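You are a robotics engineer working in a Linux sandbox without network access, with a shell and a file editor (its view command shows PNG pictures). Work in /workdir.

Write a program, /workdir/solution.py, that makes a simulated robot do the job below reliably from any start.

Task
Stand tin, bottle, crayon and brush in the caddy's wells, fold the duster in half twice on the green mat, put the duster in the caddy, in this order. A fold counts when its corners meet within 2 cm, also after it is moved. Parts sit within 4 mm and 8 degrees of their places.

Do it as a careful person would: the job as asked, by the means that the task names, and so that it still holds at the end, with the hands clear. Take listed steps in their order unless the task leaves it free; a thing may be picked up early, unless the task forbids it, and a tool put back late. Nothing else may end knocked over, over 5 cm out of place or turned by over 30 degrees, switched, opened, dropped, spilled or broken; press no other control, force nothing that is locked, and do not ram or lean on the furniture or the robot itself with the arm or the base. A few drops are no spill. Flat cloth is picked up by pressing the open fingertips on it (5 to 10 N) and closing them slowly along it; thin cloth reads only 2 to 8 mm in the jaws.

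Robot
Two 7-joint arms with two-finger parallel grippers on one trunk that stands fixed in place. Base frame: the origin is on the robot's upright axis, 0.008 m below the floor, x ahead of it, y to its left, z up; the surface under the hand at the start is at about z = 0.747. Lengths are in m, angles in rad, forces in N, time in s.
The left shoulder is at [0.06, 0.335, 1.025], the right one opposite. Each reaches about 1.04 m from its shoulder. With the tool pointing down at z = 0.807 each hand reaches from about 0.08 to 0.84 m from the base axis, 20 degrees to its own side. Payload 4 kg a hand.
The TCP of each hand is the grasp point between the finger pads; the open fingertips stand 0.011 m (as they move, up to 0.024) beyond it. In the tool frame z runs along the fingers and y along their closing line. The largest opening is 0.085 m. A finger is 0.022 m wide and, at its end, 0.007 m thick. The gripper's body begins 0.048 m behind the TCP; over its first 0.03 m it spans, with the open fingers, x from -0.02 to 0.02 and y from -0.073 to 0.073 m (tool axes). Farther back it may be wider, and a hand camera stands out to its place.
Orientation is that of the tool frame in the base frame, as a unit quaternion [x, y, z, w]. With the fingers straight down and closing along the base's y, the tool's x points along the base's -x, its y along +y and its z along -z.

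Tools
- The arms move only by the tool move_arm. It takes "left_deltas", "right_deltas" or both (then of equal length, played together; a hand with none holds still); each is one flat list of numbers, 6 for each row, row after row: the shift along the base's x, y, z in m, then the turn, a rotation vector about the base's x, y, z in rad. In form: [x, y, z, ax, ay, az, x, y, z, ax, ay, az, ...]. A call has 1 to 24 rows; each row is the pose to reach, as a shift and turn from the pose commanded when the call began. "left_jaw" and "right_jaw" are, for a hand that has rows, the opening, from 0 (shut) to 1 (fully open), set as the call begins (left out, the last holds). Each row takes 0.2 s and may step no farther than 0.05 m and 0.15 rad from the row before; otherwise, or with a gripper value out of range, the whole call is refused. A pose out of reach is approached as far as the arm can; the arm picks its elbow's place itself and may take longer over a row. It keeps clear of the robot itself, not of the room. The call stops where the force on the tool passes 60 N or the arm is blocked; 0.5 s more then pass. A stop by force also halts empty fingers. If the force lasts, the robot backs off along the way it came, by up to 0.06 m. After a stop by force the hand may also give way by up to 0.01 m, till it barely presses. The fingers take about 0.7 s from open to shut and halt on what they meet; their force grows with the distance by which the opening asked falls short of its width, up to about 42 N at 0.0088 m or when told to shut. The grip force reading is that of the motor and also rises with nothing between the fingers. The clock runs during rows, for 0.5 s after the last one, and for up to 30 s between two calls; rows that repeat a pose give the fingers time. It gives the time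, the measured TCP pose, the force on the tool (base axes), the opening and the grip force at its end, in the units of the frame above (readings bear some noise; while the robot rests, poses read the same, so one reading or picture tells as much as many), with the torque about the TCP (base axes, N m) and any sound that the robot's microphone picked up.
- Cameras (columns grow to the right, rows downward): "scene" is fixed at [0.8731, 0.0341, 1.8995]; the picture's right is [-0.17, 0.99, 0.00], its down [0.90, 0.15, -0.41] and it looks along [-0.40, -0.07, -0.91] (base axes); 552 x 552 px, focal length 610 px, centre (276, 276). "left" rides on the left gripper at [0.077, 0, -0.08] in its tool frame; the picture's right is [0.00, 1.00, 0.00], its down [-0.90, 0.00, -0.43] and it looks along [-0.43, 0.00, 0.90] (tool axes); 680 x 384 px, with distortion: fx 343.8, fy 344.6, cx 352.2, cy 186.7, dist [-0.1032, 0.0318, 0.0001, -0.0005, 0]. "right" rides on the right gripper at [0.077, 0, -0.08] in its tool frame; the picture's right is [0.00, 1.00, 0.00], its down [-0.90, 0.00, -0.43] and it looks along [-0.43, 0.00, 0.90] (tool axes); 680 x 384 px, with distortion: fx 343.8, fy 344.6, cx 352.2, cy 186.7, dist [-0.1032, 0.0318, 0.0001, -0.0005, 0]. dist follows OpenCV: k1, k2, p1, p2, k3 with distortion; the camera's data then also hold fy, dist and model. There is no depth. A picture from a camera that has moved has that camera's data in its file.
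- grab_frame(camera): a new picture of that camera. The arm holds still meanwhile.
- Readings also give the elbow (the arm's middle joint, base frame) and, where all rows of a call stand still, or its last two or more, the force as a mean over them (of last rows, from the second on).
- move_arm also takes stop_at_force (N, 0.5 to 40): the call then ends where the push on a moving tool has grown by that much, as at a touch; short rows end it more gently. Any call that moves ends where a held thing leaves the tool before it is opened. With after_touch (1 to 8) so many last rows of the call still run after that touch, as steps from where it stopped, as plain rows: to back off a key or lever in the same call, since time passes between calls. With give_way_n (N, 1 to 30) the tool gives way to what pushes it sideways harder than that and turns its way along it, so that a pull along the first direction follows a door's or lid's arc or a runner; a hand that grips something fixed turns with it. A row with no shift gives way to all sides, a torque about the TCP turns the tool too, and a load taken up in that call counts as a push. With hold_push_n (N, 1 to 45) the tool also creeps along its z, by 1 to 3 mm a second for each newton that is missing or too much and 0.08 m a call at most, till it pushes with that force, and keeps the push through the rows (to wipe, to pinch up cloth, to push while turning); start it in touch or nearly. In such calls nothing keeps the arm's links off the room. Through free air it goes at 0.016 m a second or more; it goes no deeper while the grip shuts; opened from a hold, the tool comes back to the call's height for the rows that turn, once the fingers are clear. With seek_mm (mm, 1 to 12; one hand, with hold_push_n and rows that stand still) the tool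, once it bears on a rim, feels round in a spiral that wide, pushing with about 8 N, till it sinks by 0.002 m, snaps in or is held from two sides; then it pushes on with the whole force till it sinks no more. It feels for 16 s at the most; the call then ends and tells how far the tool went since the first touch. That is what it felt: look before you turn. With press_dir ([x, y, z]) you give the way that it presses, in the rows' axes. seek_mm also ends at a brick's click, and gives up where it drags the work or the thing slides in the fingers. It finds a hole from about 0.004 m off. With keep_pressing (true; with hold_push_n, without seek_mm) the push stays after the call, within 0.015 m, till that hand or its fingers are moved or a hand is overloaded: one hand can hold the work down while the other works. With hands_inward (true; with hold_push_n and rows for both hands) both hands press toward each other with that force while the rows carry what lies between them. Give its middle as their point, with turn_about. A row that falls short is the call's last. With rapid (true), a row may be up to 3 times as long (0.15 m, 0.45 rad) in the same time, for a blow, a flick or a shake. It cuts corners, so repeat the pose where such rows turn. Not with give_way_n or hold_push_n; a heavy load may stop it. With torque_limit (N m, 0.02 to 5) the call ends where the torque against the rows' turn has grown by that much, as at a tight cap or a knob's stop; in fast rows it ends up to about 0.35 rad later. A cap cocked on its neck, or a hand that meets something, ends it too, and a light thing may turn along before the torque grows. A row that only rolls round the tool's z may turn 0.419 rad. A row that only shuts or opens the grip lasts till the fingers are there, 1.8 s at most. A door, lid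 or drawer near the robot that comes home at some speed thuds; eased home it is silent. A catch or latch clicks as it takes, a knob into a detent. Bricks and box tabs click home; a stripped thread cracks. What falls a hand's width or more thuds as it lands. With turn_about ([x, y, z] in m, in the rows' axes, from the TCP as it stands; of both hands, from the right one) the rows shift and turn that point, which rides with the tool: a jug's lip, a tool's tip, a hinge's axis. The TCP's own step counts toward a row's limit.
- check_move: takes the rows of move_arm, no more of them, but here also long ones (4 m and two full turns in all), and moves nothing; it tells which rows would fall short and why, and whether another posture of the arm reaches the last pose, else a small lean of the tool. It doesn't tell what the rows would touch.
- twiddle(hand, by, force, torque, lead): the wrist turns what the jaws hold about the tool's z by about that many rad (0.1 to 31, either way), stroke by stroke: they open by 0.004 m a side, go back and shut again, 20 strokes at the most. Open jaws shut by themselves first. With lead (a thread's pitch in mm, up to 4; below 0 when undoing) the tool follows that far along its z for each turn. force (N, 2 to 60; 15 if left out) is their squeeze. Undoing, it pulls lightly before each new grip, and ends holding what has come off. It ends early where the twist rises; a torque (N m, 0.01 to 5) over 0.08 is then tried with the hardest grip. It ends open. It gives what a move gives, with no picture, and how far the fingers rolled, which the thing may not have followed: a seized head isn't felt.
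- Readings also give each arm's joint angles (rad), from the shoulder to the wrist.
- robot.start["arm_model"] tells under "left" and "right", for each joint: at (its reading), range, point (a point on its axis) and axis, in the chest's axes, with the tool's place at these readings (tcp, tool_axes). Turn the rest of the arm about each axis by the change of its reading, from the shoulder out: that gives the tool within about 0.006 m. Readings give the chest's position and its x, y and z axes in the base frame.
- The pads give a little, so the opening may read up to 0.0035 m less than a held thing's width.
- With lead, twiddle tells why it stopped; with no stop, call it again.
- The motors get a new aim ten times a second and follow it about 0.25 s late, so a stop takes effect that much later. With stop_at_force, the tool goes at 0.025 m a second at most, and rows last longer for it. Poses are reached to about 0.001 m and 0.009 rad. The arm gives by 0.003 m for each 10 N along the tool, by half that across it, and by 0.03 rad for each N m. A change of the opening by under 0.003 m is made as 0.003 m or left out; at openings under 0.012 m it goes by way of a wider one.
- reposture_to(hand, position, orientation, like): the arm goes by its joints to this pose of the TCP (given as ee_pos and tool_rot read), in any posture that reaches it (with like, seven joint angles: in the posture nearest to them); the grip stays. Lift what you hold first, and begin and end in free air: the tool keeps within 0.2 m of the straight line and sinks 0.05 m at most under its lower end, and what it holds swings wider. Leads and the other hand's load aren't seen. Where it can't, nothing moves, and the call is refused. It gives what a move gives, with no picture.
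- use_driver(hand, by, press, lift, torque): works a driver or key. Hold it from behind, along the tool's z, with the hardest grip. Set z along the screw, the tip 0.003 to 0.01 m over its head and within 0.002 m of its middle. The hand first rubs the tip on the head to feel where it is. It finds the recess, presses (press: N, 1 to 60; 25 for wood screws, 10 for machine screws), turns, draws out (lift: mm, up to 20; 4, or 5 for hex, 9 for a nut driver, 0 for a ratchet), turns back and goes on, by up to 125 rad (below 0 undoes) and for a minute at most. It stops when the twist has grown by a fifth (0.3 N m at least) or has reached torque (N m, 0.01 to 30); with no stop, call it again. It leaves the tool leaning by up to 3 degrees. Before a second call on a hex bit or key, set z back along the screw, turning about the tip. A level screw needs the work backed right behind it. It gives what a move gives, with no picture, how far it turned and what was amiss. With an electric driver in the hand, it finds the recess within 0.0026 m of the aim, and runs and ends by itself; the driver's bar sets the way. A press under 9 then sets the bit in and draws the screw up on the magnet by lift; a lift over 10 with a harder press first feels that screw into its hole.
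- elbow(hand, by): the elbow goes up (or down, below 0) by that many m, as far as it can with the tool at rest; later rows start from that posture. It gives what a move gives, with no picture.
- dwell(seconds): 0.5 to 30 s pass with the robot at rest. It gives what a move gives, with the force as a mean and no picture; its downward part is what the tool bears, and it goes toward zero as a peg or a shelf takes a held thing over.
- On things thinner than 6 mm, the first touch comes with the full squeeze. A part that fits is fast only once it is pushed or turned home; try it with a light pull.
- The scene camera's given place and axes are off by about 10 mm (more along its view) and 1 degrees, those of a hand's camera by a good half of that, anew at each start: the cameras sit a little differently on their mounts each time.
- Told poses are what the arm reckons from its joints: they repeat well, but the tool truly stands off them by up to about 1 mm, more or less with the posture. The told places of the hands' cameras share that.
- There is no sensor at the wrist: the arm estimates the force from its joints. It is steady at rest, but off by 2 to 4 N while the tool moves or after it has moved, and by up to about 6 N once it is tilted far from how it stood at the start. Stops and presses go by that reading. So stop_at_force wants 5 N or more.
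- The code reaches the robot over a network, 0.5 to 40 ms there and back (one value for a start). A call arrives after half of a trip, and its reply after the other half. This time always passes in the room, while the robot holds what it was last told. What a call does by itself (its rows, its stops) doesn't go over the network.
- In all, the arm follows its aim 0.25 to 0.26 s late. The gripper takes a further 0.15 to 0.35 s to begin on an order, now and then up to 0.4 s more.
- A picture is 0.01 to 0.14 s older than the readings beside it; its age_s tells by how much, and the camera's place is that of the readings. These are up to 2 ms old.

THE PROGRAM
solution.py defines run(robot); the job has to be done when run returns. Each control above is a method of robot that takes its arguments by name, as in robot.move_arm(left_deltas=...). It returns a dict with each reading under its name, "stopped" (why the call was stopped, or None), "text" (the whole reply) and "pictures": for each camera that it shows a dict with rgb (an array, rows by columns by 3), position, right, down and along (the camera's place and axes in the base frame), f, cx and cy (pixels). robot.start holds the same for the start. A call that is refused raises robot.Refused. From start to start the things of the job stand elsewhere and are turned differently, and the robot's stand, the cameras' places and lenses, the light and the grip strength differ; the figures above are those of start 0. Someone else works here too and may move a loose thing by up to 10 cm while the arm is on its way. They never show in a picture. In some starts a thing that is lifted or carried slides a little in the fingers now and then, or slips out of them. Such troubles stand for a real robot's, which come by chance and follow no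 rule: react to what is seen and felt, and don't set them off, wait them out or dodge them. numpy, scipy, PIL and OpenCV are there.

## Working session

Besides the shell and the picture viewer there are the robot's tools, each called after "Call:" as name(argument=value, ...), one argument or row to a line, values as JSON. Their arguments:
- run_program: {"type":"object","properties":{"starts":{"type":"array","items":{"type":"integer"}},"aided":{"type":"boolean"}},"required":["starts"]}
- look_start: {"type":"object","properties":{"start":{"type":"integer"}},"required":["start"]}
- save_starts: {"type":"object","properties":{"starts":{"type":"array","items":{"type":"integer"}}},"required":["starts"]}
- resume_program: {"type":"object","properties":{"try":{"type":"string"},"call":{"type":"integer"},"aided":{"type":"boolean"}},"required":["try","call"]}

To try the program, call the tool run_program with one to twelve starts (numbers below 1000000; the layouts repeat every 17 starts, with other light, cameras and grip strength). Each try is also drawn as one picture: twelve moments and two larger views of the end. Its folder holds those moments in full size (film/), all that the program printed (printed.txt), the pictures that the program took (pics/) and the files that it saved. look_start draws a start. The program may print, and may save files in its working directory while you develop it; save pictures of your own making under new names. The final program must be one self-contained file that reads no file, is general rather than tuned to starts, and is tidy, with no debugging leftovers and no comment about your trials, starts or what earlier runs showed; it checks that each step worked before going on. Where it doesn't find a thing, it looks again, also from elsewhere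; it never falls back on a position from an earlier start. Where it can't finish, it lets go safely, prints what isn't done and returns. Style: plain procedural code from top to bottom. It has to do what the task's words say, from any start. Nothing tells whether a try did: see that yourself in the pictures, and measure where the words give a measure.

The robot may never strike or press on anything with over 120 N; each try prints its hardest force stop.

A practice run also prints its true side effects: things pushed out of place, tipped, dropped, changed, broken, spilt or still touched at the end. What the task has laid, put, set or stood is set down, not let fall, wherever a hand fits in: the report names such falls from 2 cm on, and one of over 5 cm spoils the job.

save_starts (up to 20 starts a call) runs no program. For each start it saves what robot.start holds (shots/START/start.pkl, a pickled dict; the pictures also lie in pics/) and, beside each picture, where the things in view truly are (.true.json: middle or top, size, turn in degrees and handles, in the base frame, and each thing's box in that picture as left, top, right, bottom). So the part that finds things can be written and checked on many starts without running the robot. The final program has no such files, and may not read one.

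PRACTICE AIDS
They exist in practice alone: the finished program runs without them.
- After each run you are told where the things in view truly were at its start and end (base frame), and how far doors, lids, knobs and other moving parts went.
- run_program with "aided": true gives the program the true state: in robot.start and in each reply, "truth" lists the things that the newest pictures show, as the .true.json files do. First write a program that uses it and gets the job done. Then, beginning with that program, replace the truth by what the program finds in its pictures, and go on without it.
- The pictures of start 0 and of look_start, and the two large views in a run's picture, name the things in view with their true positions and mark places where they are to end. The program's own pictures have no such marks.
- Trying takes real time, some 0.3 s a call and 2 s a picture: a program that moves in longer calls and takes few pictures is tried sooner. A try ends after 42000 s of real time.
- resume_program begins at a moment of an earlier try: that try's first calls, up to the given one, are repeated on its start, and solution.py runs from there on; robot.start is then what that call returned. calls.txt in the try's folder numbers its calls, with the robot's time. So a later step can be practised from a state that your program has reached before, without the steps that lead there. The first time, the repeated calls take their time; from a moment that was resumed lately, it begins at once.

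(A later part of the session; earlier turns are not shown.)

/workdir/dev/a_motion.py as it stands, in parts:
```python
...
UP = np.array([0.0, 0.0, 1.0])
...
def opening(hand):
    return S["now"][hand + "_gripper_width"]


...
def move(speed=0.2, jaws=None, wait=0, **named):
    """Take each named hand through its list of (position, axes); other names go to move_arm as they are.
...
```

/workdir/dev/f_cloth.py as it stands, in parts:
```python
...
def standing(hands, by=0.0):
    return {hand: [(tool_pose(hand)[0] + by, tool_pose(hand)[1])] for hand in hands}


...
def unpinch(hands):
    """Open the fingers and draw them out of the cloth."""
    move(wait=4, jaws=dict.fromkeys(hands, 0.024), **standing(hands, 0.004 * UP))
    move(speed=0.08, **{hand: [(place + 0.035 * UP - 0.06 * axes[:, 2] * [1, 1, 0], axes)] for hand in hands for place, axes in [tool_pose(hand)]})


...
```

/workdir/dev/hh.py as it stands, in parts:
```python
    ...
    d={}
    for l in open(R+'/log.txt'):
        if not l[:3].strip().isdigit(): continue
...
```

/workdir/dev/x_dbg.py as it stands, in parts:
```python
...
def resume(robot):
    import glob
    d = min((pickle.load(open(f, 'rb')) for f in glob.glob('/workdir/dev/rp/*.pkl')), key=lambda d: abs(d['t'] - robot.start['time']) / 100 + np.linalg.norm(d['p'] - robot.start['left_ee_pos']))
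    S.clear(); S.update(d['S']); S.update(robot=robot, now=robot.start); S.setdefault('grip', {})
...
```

```bash
cd /workdir; cat > /tmp/p.py <<'E'
import sys; sys.path.insert(0,'/workdir/dev'); from sub import *
sub('f_cloth.py','move(wait=4, jaws=dict.fromkeys(hands, 0.024), **standing(hands, 0.004 * UP))','move(wait=4, jaws={hand: max(opening(hand), 0.024) for hand in hands}, **standing(hands, 0.004 * UP))')
E
python3 /tmp/p.py; grep -E "FOLD1|FOLD2|STOWED" runs/0[789]*/log.txt runs/1*/log.txt | sed 's/runs\///; s/\/log.txt//' | cut -c1-150 | tail -90
```

```text
084_start2:  9 STOWED gaps [4, 2, 4, 1, 2, 5] z [8. 9. 6. 7.] [[0, 2, 8], [-2, -2, 9], [0, -1, 6], [1, 1, 7]]
085_start2:  9 STOWED gaps [74, 3, 195, 137, 140, 192] z [6. 6. 1. 1.] [[29, -52, 6], [103, -46, 6], [-67, 50, 1], [-64, 49, 1]]
086_start2:  2 STOWED gaps [6, 3, 11, 7, 6, 11] z [7. 8. 1. 1.] [0.162 0.158]
086_start2:  6 STOWED gaps [5, 13, 21, 18, 19, 20] z [10. 15.  1.  2.] [0.164 0.157]
086_start2: 10 STOWED gaps [21, 25, 30, 12, 20, 31] z [11. 20.  1.  1.] [0.165 0.159]
087_start2:  2 STOWED gaps [6, 3, 11, 7, 6, 11] z [7. 8. 1. 1.] [0.162 0.158]
087_start2:  6 STOWED gaps [7, 2, 11, 6, 5, 11] z [6. 8. 1. 1.] [0.162 0.158]
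087_start2: 10 STOWED gaps [6, 2, 11, 7, 6, 11] z [7. 8. 1. 1.] [0.162 0.158]
088_start2:  2 STOWED gaps [6, 3, 11, 7, 6, 11] z [7. 8. 1. 1.] [0.163 0.158]
088_start2:  5 STOWED gaps [56, 23, 99, 19, 43, 76] z [1. 1. 1. 1.] [0.162 0.154]
088_start2:  8 STOWED gaps [76, 23, 107, 13, 37, 87] z [1. 1. 1. 1.] [0.161 0.146]
089_start2:  2 STOWED gaps [6, 3, 11, 7, 6, 11] z [7. 8. 1. 1.] [0.162 0.158]
089_start2: 11 STOWED gaps [9, 2, 111, 119, 120, 110] z [1. 4. 1. 1.] [0.165 0.242]
090_start2:  2 STOWED gaps [6, 3, 11, 7, 6, 11] z [7. 8. 1. 1.] [0.162 0.158]
090_start2: 11 STOWED gaps [6, 1, 135, 140, 141, 135] z [1. 2. 1. 2.] [0.159 0.227]
091_start2:  7 STOWED gaps [10, 5, 17, 12, 17, 15] z [12. 15.  6.  6.] [[8, -3, 12], [-1, -8, 15], [-6, 6, 6], [-1, 5, 6]]
092_start2:  9 STOWED gaps [4, 2, 9, 6, 5, 9] z [6. 8. 1. 1.] [[1, -1, 6], [-2, -4, 8], [2, 2, 1], [-1, 3, 1]]
093_start2:  7 STOWED gaps [17, 53, 262, 238, 279, 221] z [6. 9. 1. 1.] [[107, 80, 6], [96, 66, 9], [-129, -70, 1], [-75, -75, 1]]
094_start2:  7 STOWED gaps [37, 81, 216, 171, 253, 134] z [6. 6. 1. 1.] [[114, 18, 6], [78, 7, 6], [-137, -17, 1], [-56, -7, 1]]
095_start2:  7 STOWED gaps [46, 12, 20, 37, 29, 23] z [ 8. 13.  6.  6.] [[1, 27, 8], [10, -18, 13], [0, -2, 6], [-11, -8, 6]]
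096_start2:  9 STOWED gaps [49, 12, 55, 12, 17, 43] z [1. 3. 1. 1.] [[12, -8, 1], [-12, 35, 3], [0, -20, 1], [0, -7, 1]]
097_start2:  9 STOWED gaps [20, 25, 51, 32, 55, 35] z [1. 2. 1. 1.] [[9, 22, 1], [-11, 20, 2], [-6, -32, 1], [7, -10, 1]]
098_start2:  2 STOWED gaps [6, 3, 11, 7, 6, 11] z [7. 8. 1. 1.] [0.162 0.158]
098_start2: 12 STOWED gaps [17, 2, 27, 14, 12, 29] z [9. 9. 1. 1.] [0.163 0.157]
098_start2: 22 STOWED gaps [7, 4, 16, 20, 19, 18] z [ 7. 10.  1.  2.] [0.16 0.16]
099_start2: 12 STOWED [0.322 0.164] area 0.331 gaps [13, 9, 223, 232, 235, 220] z [6. 9. 1. 2.] 0.176 off [-64  13  15]
100_start2: 12 STOWED [0.156 0.16 ] area 0.240 gaps [8, 2, 13, 10, 8, 14] z [14. 15.  6.  6.] 0.101 off [ 15 -13   9]
101_start2: 12 STOWED [0.154 0.161] area 0.239 gaps [9, 1, 15, 8, 8, 15] z [12. 14.  6.  6.] 0.102 off [ 21 -10   9]
102_start4:  5 FOLD1 [0.16  0.328] area 0.497 gaps [8, 6, 310, 313, 316, 307] z [5. 1. 7. 5.]
102_start4: 19 FOLD2 [0.163 0.156] area 0.249 gaps [6, 6, 10, 5, 7, 10] z [ 3.  1. 10.  6.] [[1, 2, 3], [-5, -1, 1], [0, 1, 10], [4, -1, 6]]
102_start4: 25 FOLD2 [0.162 0.159] area 0.244 gaps [7, 7, 10, 5, 6, 11] z [3. 1. 9. 6.] [[1, 1, 3], [-5, -2, 1], [-1, 2, 9], [5, -1, 6]]
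102_start4: 31 FOLD2 [0.164 0.165] area 0.241 gaps [7, 13, 10, 4, 9, 11] z [3. 1. 8. 5.] [[2, -1, 3], [-5, -3, 1], [-4, 6, 8], [6, -2, 5]]
102_start4: 37 FOLD2 [0.168 0.167] area 0.244 gaps [7, 14, 13, 4, 12, 11] z [3. 1. 7. 5.] [[2, -1, 3], [-4, -4, 1], [-5, 7, 7], [7, -1, 5]]
104_start2:  5 FOLD2 [0.162 0.157] area 0.249 gaps [6, 3, 11, 7, 6, 11] z [7. 8. 1. 1.] [[1, -1, 7], [-6, -2, 8], [3, 0, 1], [2, 3, 1]]
104_start2: 17 STOWED [0.162 0.163] area 0.256 gaps [3, 2, 15, 12, 12, 15] z [14. 16.  6.  7.] 0.105 off [ -9 -15   1] turn 6
105_start119: 56 FOLD1 [0.168 0.32 ] area 0.499 gaps [305, 266, 15, 93, 311, 264] z [ 6. 10.  1. 11.]
105_start119: 70 FOLD2 [0.242 0.118] area 0.177 gaps [232, 150, 13, 89, 239, 143] z [2. 1. 7. 1.] [[-18, -139, 2], [18, 90, 1], [10, 99, 7], [-10, -50
105_start119: 85 FOLD1 [0.162 0.325] area 0.503 gaps [10, 9, 311, 310, 315, 307] z [11.  1.  8. 16.]
105_start122: 60 FOLD1 [0.164 0.329] area 0.511 gaps [316, 314, 6, 13, 320, 310] z [1. 5. 8. 1.]
105_start122: 74 FOLD2 [0.165 0.159] area 0.252 gaps [17, 5, 15, 11, 8, 12] z [1. 7. 6. 4.] [[5, -5, 1], [-10, -1, 7], [5, 2, 6], [0, 5, 4]]
105_start122: 84 STOWED [0.155 0.164] area 0.239 gaps [23, 10, 19, 8, 9, 18] z [ 6. 12. 11. 11.] 0.1 off [26 -4  1] turn 5
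105_start127: 64 FOLD1 [0.163 0.326] area 0.505 gaps [308, 315, 19, 3, 318, 305] z [ 2. 18.  1.  1.]
105_start127: 78 FOLD2 [0.166 0.162] area 0.263 gaps [18, 16, 6, 2, 18, 16] z [2. 3. 8. 1.] [[9, -1, 2], [-9, -1, 3], [-7, 3, 8], [7, -1, 1]]
105_start127: 88 STOWED [0.161 0.169] area 0.254 gaps [27, 23, 6, 3, 26, 24] z [ 7.  5. 11.  6.] 0.09 off [9 4 1] turn 4
105_start131: 46 FOLD1 [0.162 0.324] area 0.502 gaps [317, 312, 5, 5, 318, 311] z [1. 4. 9. 2.]
105_start131: 60 FOLD2 [0.162 0.159] area 0.255 gaps [9, 9, 13, 5, 6, 5] z [1. 5. 5. 2.] [[3, 0, 1], [-6, 2, 5], [6, -3, 5], [-3, 0, 2]]
105_start131: 70 STOWED [0.166 0.157] area 0.252 gaps [14, 14, 17, 3, 13, 11] z [ 6. 11.  9.  7.] 0.101 off [16 13  1] turn 2
105_start132: 60 FOLD1 [0.163 0.323] area 0.500 gaps [310, 310, 8, 5, 315, 305] z [2. 0. 7. 3.]
110_start137:104 FOLD1 [0.161 0.331] area 0.497 gaps [317, 309, 9, 24, 326, 300] z [-0.  2.  5.  3.]
110_start137:118 FOLD2 [0.177 0.156] area 0.248 gaps [44, 12, 18, 24, 32, 20] z [-0.  6.  3.  1.] [[9, -24, 0], [-11, 16, 6], [5, 9, 3], [-2, -1, 1]]
110_start139: 54 FOLD1 [0.161 0.323] area 0.489 gaps [311, 312, 9, 18, 318, 305] z [1. 3. 1. 1.]
110_start139: 68 FOLD2 [0.162 0.158] area 0.248 gaps [4, 20, 3, 19, 4, 19] z [1. 2. 5. 1.] [[2, 4, 1], [-2, 5, 2], [0, 6, 5], [0, -15, 1]]
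110_start139: 78 STOWED [0.155 0.168] area 0.247 gaps [12, 24, 4, 14, 15, 20] z [6. 7. 8. 6.] 0.099 off [18  6  1] turn 5
110_start140: 84 FOLD1 [0.162 0.331] area 0.501 gaps [30, 4, 305, 318, 322, 302] z [0. 2. 0. 0.]
110_start140: 98 FOLD2 [0.237 0.142] area 0.255 gaps [24, 45, 180, 157, 200, 137] z [0. 0. 0. 2.] [[24, -91, 0], [31, -68, 0], [-28, 102, 0], [-26, 57
110_start142: 69 FOLD1 [0.162 0.322] area 0.497 gaps [311, 314, 2, 5, 313, 313] z [1. 1. 1. 1.]
110_start142: 83 FOLD2 [0.161 0.16 ] area 0.253 gaps [4, 9, 2, 6, 4, 9] z [5. 1. 1. 8.] [[0, 1, 5], [0, 2, 1], [2, 1, 1], [-2, -4, 8]]
110_start142: 93 STOWED [0.157 0.162] area 0.249 gaps [10, 18, 2, 8, 10, 18] z [10.  6.  6. 13.] 0.098 off [11 11  1] turn 2
110_start145: 63 FOLD1 [0.162 0.323] area 0.498 gaps [315, 316, 9, 19, 317, 315] z [1. 4. 0. 1.]
110_start145: 77 FOLD2 [0.163 0.16 ] area 0.252 gaps [6, 5, 8, 4, 4, 6] z [3. 1. 0. 4.] [[2, 0, 3], [-1, 5, 1], [1, -3, 0], [-2, -1, 4]]
110_start145: 87 STOWED [0.157 0.163] area 0.248 gaps [4, 10, 2, 6, 4, 10] z [7. 7. 5. 8.] 0.095 off [16 -3  1] turn 5
110_start147: 60 FOLD1 [0.165 0.329] area 0.515 gaps [7, 9, 311, 309, 317, 304] z [ 6.  2. -0.  3.]
110_start147: 74 FOLD2 [0.164 0.161] area 0.257 gaps [6, 3, 6, 4, 1, 4] z [3. 1. 4. 3.] [[2, 2, 3], [-4, 0, 1], [2, 1, 4], [0, -2, 3]]
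110_start147: 84 STOWED [0.153 0.161] area 0.238 gaps [8, 2, 4, 7, 7, 2] z [8. 6. 9. 8.] 0.099 off [23  2  1] turn 3
111_start140: 17 FOLD1 [0.162 0.323] area 0.500 gaps [7, 4, 309, 317, 313, 313] z [0. 5. 1. 0.]
113_start152: 62 FOLD1 [0.164 0.321] area 0.502 gaps [309, 315, 5, 3, 313, 312] z [ 1.  1. -0. -0.]
113_start152: 76 FOLD2 [0.162 0.159] area 0.255 gaps [6, 7, 4, 2, 7, 6] z [ 7.  1. -0.  7.] [[1, 0, 7], [-1, 2, 1], [1, -2, 0], [-1, 0, 7]]
113_start152: 86 STOWED [0.158 0.161] area 0.248 gaps [6, 7, 2, 5, 7, 8] z [12.  6.  5. 11.] 0.096 off [-8 -7  1] turn 5
113_start153: 92 FOLD1 [0.161 0.328] area 0.502 gaps [6, 4, 309, 311, 315, 305] z [0. 0. 0. 0.]
113_start153:106 FOLD2 [0.165 0.155] area 0.248 gaps [2, 4, 5, 11, 8, 9] z [7. 5. 1. 0.] [[4, -2, 7], [2, -2, 5], [-1, 1, 1], [-4, 3, 0]]
113_start153:116 STOWED [0.153 0.163] area 0.243 gaps [3, 7, 7, 6, 8, 7] z [11. 11.  5.  5.] 0.095 off [-11  -5   1] turn 2
113_start154: 61 FOLD1 [0.162 0.325] area 0.501 gaps [4, 9, 314, 309, 317, 306] z [6. 4. 1. 5.]
113_start154: 75 FOLD2 [0.165 0.158] area 0.255 gaps [2, 3, 7, 7, 6, 6] z [4. 3. 5. 4.] [[2, -3, 4], [-1, -3, 3], [1, 3, 5], [-2, 3, 4]]
113_start154: 85 STOWED [0.161 0.16 ] area 0.245 gaps [5, 1, 12, 13, 15, 10] z [10.  8.  9.  9.] 0.091 off [-6 -3  1] turn 6
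113_start157: 52 FOLD1 [0.161 0.337] area 0.502 gaps [314, 314, 12, 18, 325, 303] z [1. 7. 1. 2.]
113_start157: 66 FOLD2 [0.164 0.162] area 0.253 gaps [16, 14, 4, 19, 17, 10] z [1. 1. 2. 1.] [[3, -12, 1], [1, 5, 1], [5, 5, 2], [-9, 3, 1]]
113_start157: 76 STOWED [0.164 0.16 ] area 0.248 gaps [24, 170, 8, 155, 25, 163] z [6. 6. 7. 6.] 0.094 off [-10   2   1] turn -5
113_start159: 78 FOLD1 [0.159 0.329] area 0.491 gaps [313, 309, 9, 12, 319, 303] z [2. 1. 8. 5.]
113_start159: 92 FOLD2 [0.16  0.156] area 0.242 gaps [12, 10, 7, 10, 5, 14] z [10.  1.  6.  5.] [[3, 1, 10], [-5, 4, 1], [1, 2, 6], [1, -8, 5]]
113_start159:102 STOWED [0.159 0.163] area 0.250 gaps [63, 11, 65, 6, 10, 57] z [10.  6. 11.  8.] 0.091 off [-3 -2  1] turn 6
114_start157: 15 STOWED [0.165 0.161] area 0.249 gaps [23, 170, 6, 157, 25, 163] z [6. 6. 7. 6.] 0.095 off [-9  3  1] turn -5
115_start159: 15 STOWED [0.158 0.162] area 0.248 gaps [61, 11, 65, 4, 9, 57] z [10.  6. 10.  8.] 0.09 off [-3 -2  1] turn 6
118_start159:  2 FOLD2 [0.16 0.16] gaps [9, 8, 7, 10, 3, 10] z [9. 1. 6. 5.]
119_start159:  2 FOLD2 [0.16  0.161] gaps [9, 8, 7, 10, 3, 10] z [9. 1. 6. 5.]
120_start159:  2 FOLD2 [0.159 0.16 ] gaps [9, 8, 7, 10, 3, 10] z [9. 1. 6. 5.]
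121_start159:  2 FOLD2 [0.16 0.16] gaps [9, 7, 7, 10, 4, 10] z [9. 1. 6. 5.]
121_start159: 17 STOWED [0.167 0.165] area 0.252 gaps [25, 14, 16, 1, 13, 26] z [ 6. 10.  6.  6.] 0.102 off [21  5  1] turn 14
122_start159:  7 STOWED [0.163 0.161] area 0.252 gaps [23, 6, 20, 5, 4, 22] z [ 6. 13.  7.  7.] 0.094 off [ 0 14  1] turn -4
123_start157:  7 STOWED [0.161 0.182] area 0.264 gaps [18, 211, 10, 192, 21, 203] z [11.  7.  6. 28.] 0.111 off [-12  17   1] turn -0
124_start159:  9 STOWED [0.158 0.163] area 0.249 gaps [62, 12, 65, 5, 10, 57] z [ 9.  6. 11.  8.] 0.091 off [-4 -2  1] turn 8
```

```bash
cd /workdir && ls dev && wc -l dev/[a-h]_*.py dev/z_run.py dev/x_dbg.py && cat dev/mk.sh && cat dev/z_run.py && cat dev/x_dbg.py
```

```text
a_motion.py
b_vision.py
c_things.py
cal.pkl
chk.py
count
d_stand.py
e1.py
e2.py
e3.py
e_sight.py
f1.py
f_cloth.py
fan.py
full.py
g_air.py
g_spread.py
h_fold.py
held.pkl
hh.py
jaws.py
l.sh
last.sh
layouts.pkl
m0.png
m1.png
m2.png
meas.py
mk.sh
mont.py
off.py
off2.py
old_f_spread.txt
old_g_spread.txt
old_g_spread2.txt
old_h_fold.txt
old_h_fold2.txt
q.sh
r.sh
rp
rp.py
s.py
sub.py
t.png
t1.py
t2.py
t3.py
t4.py
t5.py
t6.py
t7.py
t8.py
t9.py
tag.py
tile.py
v.sh
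v2.py
w.sh
x_dbg.py
y1.py
y10.py
y11.py
y12.py
y13.py
y14.py
y15.py
y16.py
y17.py
y18.py
y19.py
y2.py
y3.py
y4.py
y5.py
y6.py
y7.py
y8.py
y9.py
z_run.py
zoom.py
   272 dev/a_motion.py
   279 dev/b_vision.py
   197 dev/c_things.py
   411 dev/d_stand.py
   107 dev/e_sight.py
   166 dev/f_cloth.py
   170 dev/g_air.py
   111 dev/g_spread.py
   255 dev/h_fold.py
    35 dev/z_run.py
   115 dev/x_dbg.py
  2118 total
#!/bin/bash
cd /workdir; rm -rf dev/count; mkdir dev/count; cat dev/[a-h]_*.py dev/x_dbg.py ${1:-dev/z_run.py} > solution.py; python3 -m py_compile solution.py; python3 dev/chk.py; date


# ---------------------------------------------------------------- the job

def give_up():
    """Lower what the hands still hold till it bears, and let go of it."""
    for hand in HANDS:
        if ONE_LAYER < opening(hand) < 0.06:
            shift(hand, min(S["table"] + 0.01 - fingertips(hand)[2], 0) * UP, stop_at_force=6)
            let_go(hand, opening(hand))


def run(robot):
    S.clear()
    S.update(robot=robot, now=robot.start, table=TABLE_GUESS, poses={}, mount={camera: np.zeros(6) for camera in HANDS + ("scene",)})
    S.update(limit=800, redo=650, n=turn_number())  # DBG
    to_do = [f"stand the {name} in its well" for name in THINGS] + ["fold the duster twice and put it in the caddy"]
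    try:
        learn_bench()
        for name in THINGS:
            stand_thing(name)
            to_do.pop(0)
        put_duster_away()
        to_do.pop(0)
        to_do += [f"stand the {name} in its well" for name in THINGS if not stands_in_well(name)]
    except (RuntimeError, robot.Refused) as trouble:
        print("Stopped:", trouble)
        give_up()
    except Exception:  # DBG
        import traceback; traceback.print_exc(file=LOG); traceback.print_exc()  # DBG
    for hand in HANDS:
        park(hand)
    for step in to_do:
        print("Not done:", step)
    save()  # DBG


import pickle, time, sys
PICS = []
NAMES = {'tin': 'wax tin', 'bottle': 'oil bottle', 'crayon': 'filler crayon', 'brush': 'buffing brush'}
np.set_printoptions(suppress=True, linewidth=200)
def keep(view, reply):
    f = sys._getframe(2); tags = []
    while f is not None and len(tags) < 3: tags.append(f.f_code.co_name); f = f.f_back
    PICS.append(dict(view, truth=reply.get('truth'), tag='<'.join(tags), t=S['now']['time'], S={k: (dict(v) if isinstance(v, dict) else v) for k, v in S.items() if k not in ('robot', 'now', 'truth', 'oc')}))
    for t in reply.get('truth') or []:
        S.setdefault('truth', {})[t['name'] + ('' if 'centre' in t else ' top')] = t
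def tr(name, key=None):
    t = S.get('truth', {}).get(NAMES.get(name, name))
    if t is None: return np.nan if key else ''
    return np.array(t[key]) if key else ' '.join(str(t[k]) for k in ('centre', 'yaw', 'tilt', 'own_corners', 'lies_open') if k in t)
def save():
    pickle.dump(PICS, open('pics.pkl', 'wb'))
def say(tag, h):
    n = S['now']
    extra = [l for l in n['text'].split('\n') if not l.startswith(('left_', 'right_', 'time', 'chest', 'left joints', 'right joints'))]
    print(tag, n['time'], h, n[h + '_ee_pos'], 'F', n[h + '_ft_force'], 'w', n[h + '_gripper_width'], 'gf', n[h + '_gripper_force'], 'q', np.round(n[h + '_joint angles'], 1).tolist(), [e[:150] for e in extra] or '')
_print = print
LOG = open('log.txt', 'w')
def print(*a):
    _print('%3d' % len(PICS), *a, file=LOG, flush=True)

MOVES = open('moves.txt', 'w')
def trace(paths):
    n = S['now']
    for h in paths: _print(len(PICS), n['time'], h, n[h + '_ee_pos'], np.round(n[h + '_joint angles'], 1).tolist(), n[h + '_ft_force'], n[h + '_gripper_width'], file=MOVES, flush=True)

def ortho(views, centre, half, n=360):
    g = level_grid(centre, half, 2 * half / n, 0.001)[:n, :n][::-1, ::-1]
    num = den = 0
    for k, v in enumerate(views):
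        px = project(v, g); w = (sample(unhidden(v), px) + 1e-3) * sample(np.ones(v['rgb'].shape[:2]), px) * (1 if k == 0 else 1e-2)
        num = num + sample(v['rgb'], px) * w[..., None]; den = den + w[..., None]
    a = np.ascontiguousarray((num / np.maximum(den, 1e-9)).astype(np.uint8))
    return a, lambda p: (int((centre[1] + half - p[1]) / (2 * half) * n - .5), int((centre[0] + half - p[0]) / (2 * half) * n - .5))
def sketch(s, centre, half):
    if half > .3 and len(s['line']): centre = (s['line'].max(0) + s['line'].min(0)) / 2; half = max(.13, np.ptp(s['line'], axis=0).max() / 2 + .03)
    a, px = ortho(s['views'], centre, half)
    for p in s['line'][::2]: cv2.circle(a, px(p), 0, (0, 255, 255))
    for c in s['corners']: cv2.circle(a, px(c['tip']), 3, (255, 0, 0)); cv2.putText(a, '%d' % (100 * c['rating']), px(c['tip']), 0, .45, (255, 255, 255))
    oc = tr('duster', 'own_corners')
    if np.ndim(oc):
        for p in oc: cv2.drawMarker(a, px(p), (0, 0, 255), cv2.MARKER_CROSS, 7)
        for c in s['corners']:
            if c['rating'] > .08: print('      corner', c['tip'][:2].round(3), 'r %.2f' % c['rating'], np.round(c['info'], 1), np.round(c['lengths'], 2), 'd %.0f' % (1000 * np.linalg.norm(oc - c['tip'], axis=1).min()))
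    print('  duster area %.4f' % s['area'], tr('duster'))
    cv2.putText(a, str(len(PICS)), (3, 14), 0, .5, (255, 255, 255))
    cv2.imwrite('d%03d.png' % len(PICS), a[..., ::-1])
def peek():
    a = look('scene')['rgb']; a = cv2.resize(a[60:500, 80:520], (360, 360), interpolation=cv2.INTER_AREA)
    print('  peek', [opening(h) for h in HANDS], tr('duster'))
    cv2.putText(a, str(len(PICS)), (3, 14), 0, .5, (255, 255, 255)); cv2.imwrite('d%03d.png' % len(PICS), a[..., ::-1])
def resume(robot):
    import glob
    d = min((pickle.load(open(f, 'rb')) for f in glob.glob('/workdir/dev/rp/*.pkl')), key=lambda d: abs(d['t'] - robot.start['time']) / 100 + np.linalg.norm(d['p'] - robot.start['left_ee_pos']))
    S.clear(); S.update(d['S']); S.update(robot=robot, now=robot.start); S.setdefault('grip', {})
def snap(hand, p, half=0.06):
    v = look(hand); c = project(v, p); r = int(half * v['f'] / np.linalg.norm(p - v['position']))
    a = cv2.getRectSubPix(v['rgb'], (2 * r, 2 * r), (float(c[0]), float(c[1]))); a = cv2.resize(a, (360, 360), interpolation=cv2.INTER_CUBIC)
    cv2.putText(a, str(len(PICS)), (3, 14), 0, .5, (255, 255, 255)); cv2.imwrite('d%03d.png' % len(PICS), a[..., ::-1])
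def gaps():
    c = tr('duster', 'own_corners')
    if not np.ndim(c): return ''
    return 'gaps %s z %s' % ([int(1000 * np.linalg.norm(c[i] - c[j])) for i, j in ((0, 1), (2, 3), (1, 2), (3, 0), (0, 2), (1, 3))], (1000 * (c[:, 2] - S['table'])).round())
def mm(a): return np.round(1000 * np.array(a)).astype(int)
def peek():
    v = look('scene'); p = tr('duster', 'centre'); c = project(v, p); r = int(0.22 * v['f'] / np.linalg.norm(p - v['position']))
    a = cv2.getRectSubPix(v['rgb'], (2 * r, 2 * r), (float(c[0]), float(c[1]))); a = cv2.resize(a, (360, 360), interpolation=cv2.INTER_CUBIC)
    print('  peek', [opening(h) for h in HANDS], gaps())
    cv2.putText(a, str(len(PICS)), (3, 14), 0, .5, (255, 255, 255)); cv2.imwrite('d%03d.png' % len(PICS), a[..., ::-1])
def own(out):
    c = tr('duster', 'own_corners')
    return mm(local([*c.mean(0)[:2], bearing(out)], c)).tolist() if np.ndim(c) else ''
def turn_number():
    import os
    k = len(os.listdir('/workdir/dev/count')); open('/workdir/dev/count/%d' % k, 'w'); return k
def watcher(origin, way):
    frame = [*origin[:2], bearing(way)]
    def oc(tag, hand='scene', half=0.07):
        peek() if hand == 'scene' else snap(hand, fingertips(hand), half)
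        c = tr('duster', 'own_corners')
        print('  ', tag, mm(local(frame, c)).tolist() if np.ndim(c) else '', [opening(h) for h in HANDS])
    return oc
def kinks():
    c = tr('duster', 'own_corners')
    if not np.ndim(c): return ''
    d = c[0] - c.mean(0)
    r = min((least_squares(lambda p: (p[:2] + SIDE / 2 ** .5 * np.array([heading(p[2] + sg * k * np.pi / 2)[:2] for k in range(4)]) - c[:, :2]).ravel(), np.r_[c.mean(0)[:2], bearing(d)], loss='cauchy', f_scale=.005) for sg in (1, -1)), key=lambda r: r.cost)
    return ' '.join('%d/%d' % (1000 * e, 1000 * z) for e, z in zip(np.linalg.norm(r.fun.reshape(4, 2), axis=1), c[:, 2] - S['table']))
def peek():
    v = look('scene'); p = tr('duster', 'centre'); p = p if np.ndim(p) else at_height(S['work'], 0); c = project(v, p); r = int(0.25 * v['f'] / np.linalg.norm(p - v['position']))
    a = cv2.getRectSubPix(v['rgb'], (2 * r, 2 * r), (float(c[0]), float(c[1]))); a = cv2.resize(a, (360, 360), interpolation=cv2.INTER_CUBIC)
    print('  peek', [opening(h) for h in HANDS], gaps())
    cv2.putText(a, str(len(PICS)), (3, 14), 0, .5, (255, 255, 255)); cv2.imwrite('d%03d.png' % len(PICS), a[..., ::-1])
def show(tag, p):
    v = PICS[-1]; a = v['rgb'].copy(); c = tr('duster', 'own_corners')
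    if np.ndim(c):
        for q in project(v, c): cv2.drawMarker(a, (int(q[0]), int(q[1])), (0, 0, 255), cv2.MARKER_CROSS, 7)
    if p is not None: cv2.circle(a, tuple(int(x) for x in project(v, p)), 4, (255, 0, 0))
    print('  ', tag, None if p is None else mm(p - S['table'] * UP), '' if p is None or not np.ndim(c) else 'err %s next %d' % (mm(p - c[np.argmin(c[:, 2])]), 1000 * np.diff(np.sort(c[:, 2]))[0]), [opening(h) for h in HANDS])
    a = np.ascontiguousarray(a[:360, 172:532][::(1 if v['down'][2] < 0.5 else -1), ::(1 if v['down'][2] < 0.5 else -1)]); cv2.putText(a, '%d %s' % (len(PICS), tag), (3, 14), 0, .5, (255, 255, 255)); cv2.imwrite('d%03d.png' % len(PICS), a[..., ::-1])
VARS = [dict(pitch=0.75, depth=0.02, gape=0.03, off=0.05), dict(pitch=0.4, depth=0.015, gape=0.04, off=0.05), dict(pitch=0.75, depth=0.01, gape=0.04, off=0.05)]
def fan():
    r = fingertips('right'); v = look('right')
    a = np.ascontiguousarray(v['rgb'][:360, 172:532]); c = tr('duster', 'own_corners')
    if np.ndim(c):
        for q in project(v, c): cv2.drawMarker(a, (int(q[0]) - 172, int(q[1])), (0, 0, 255), cv2.MARKER_CROSS, 7)
        print('FAN', mm(local([*r[:2], wrist_yaw("right") - np.pi / 2], c)).tolist())
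    cv2.putText(a, str(len(PICS)), (3, 14), 0, .5, (255, 255, 255)); cv2.imwrite('d%03d.png' % len(PICS), a[..., ::-1])
    return True
```

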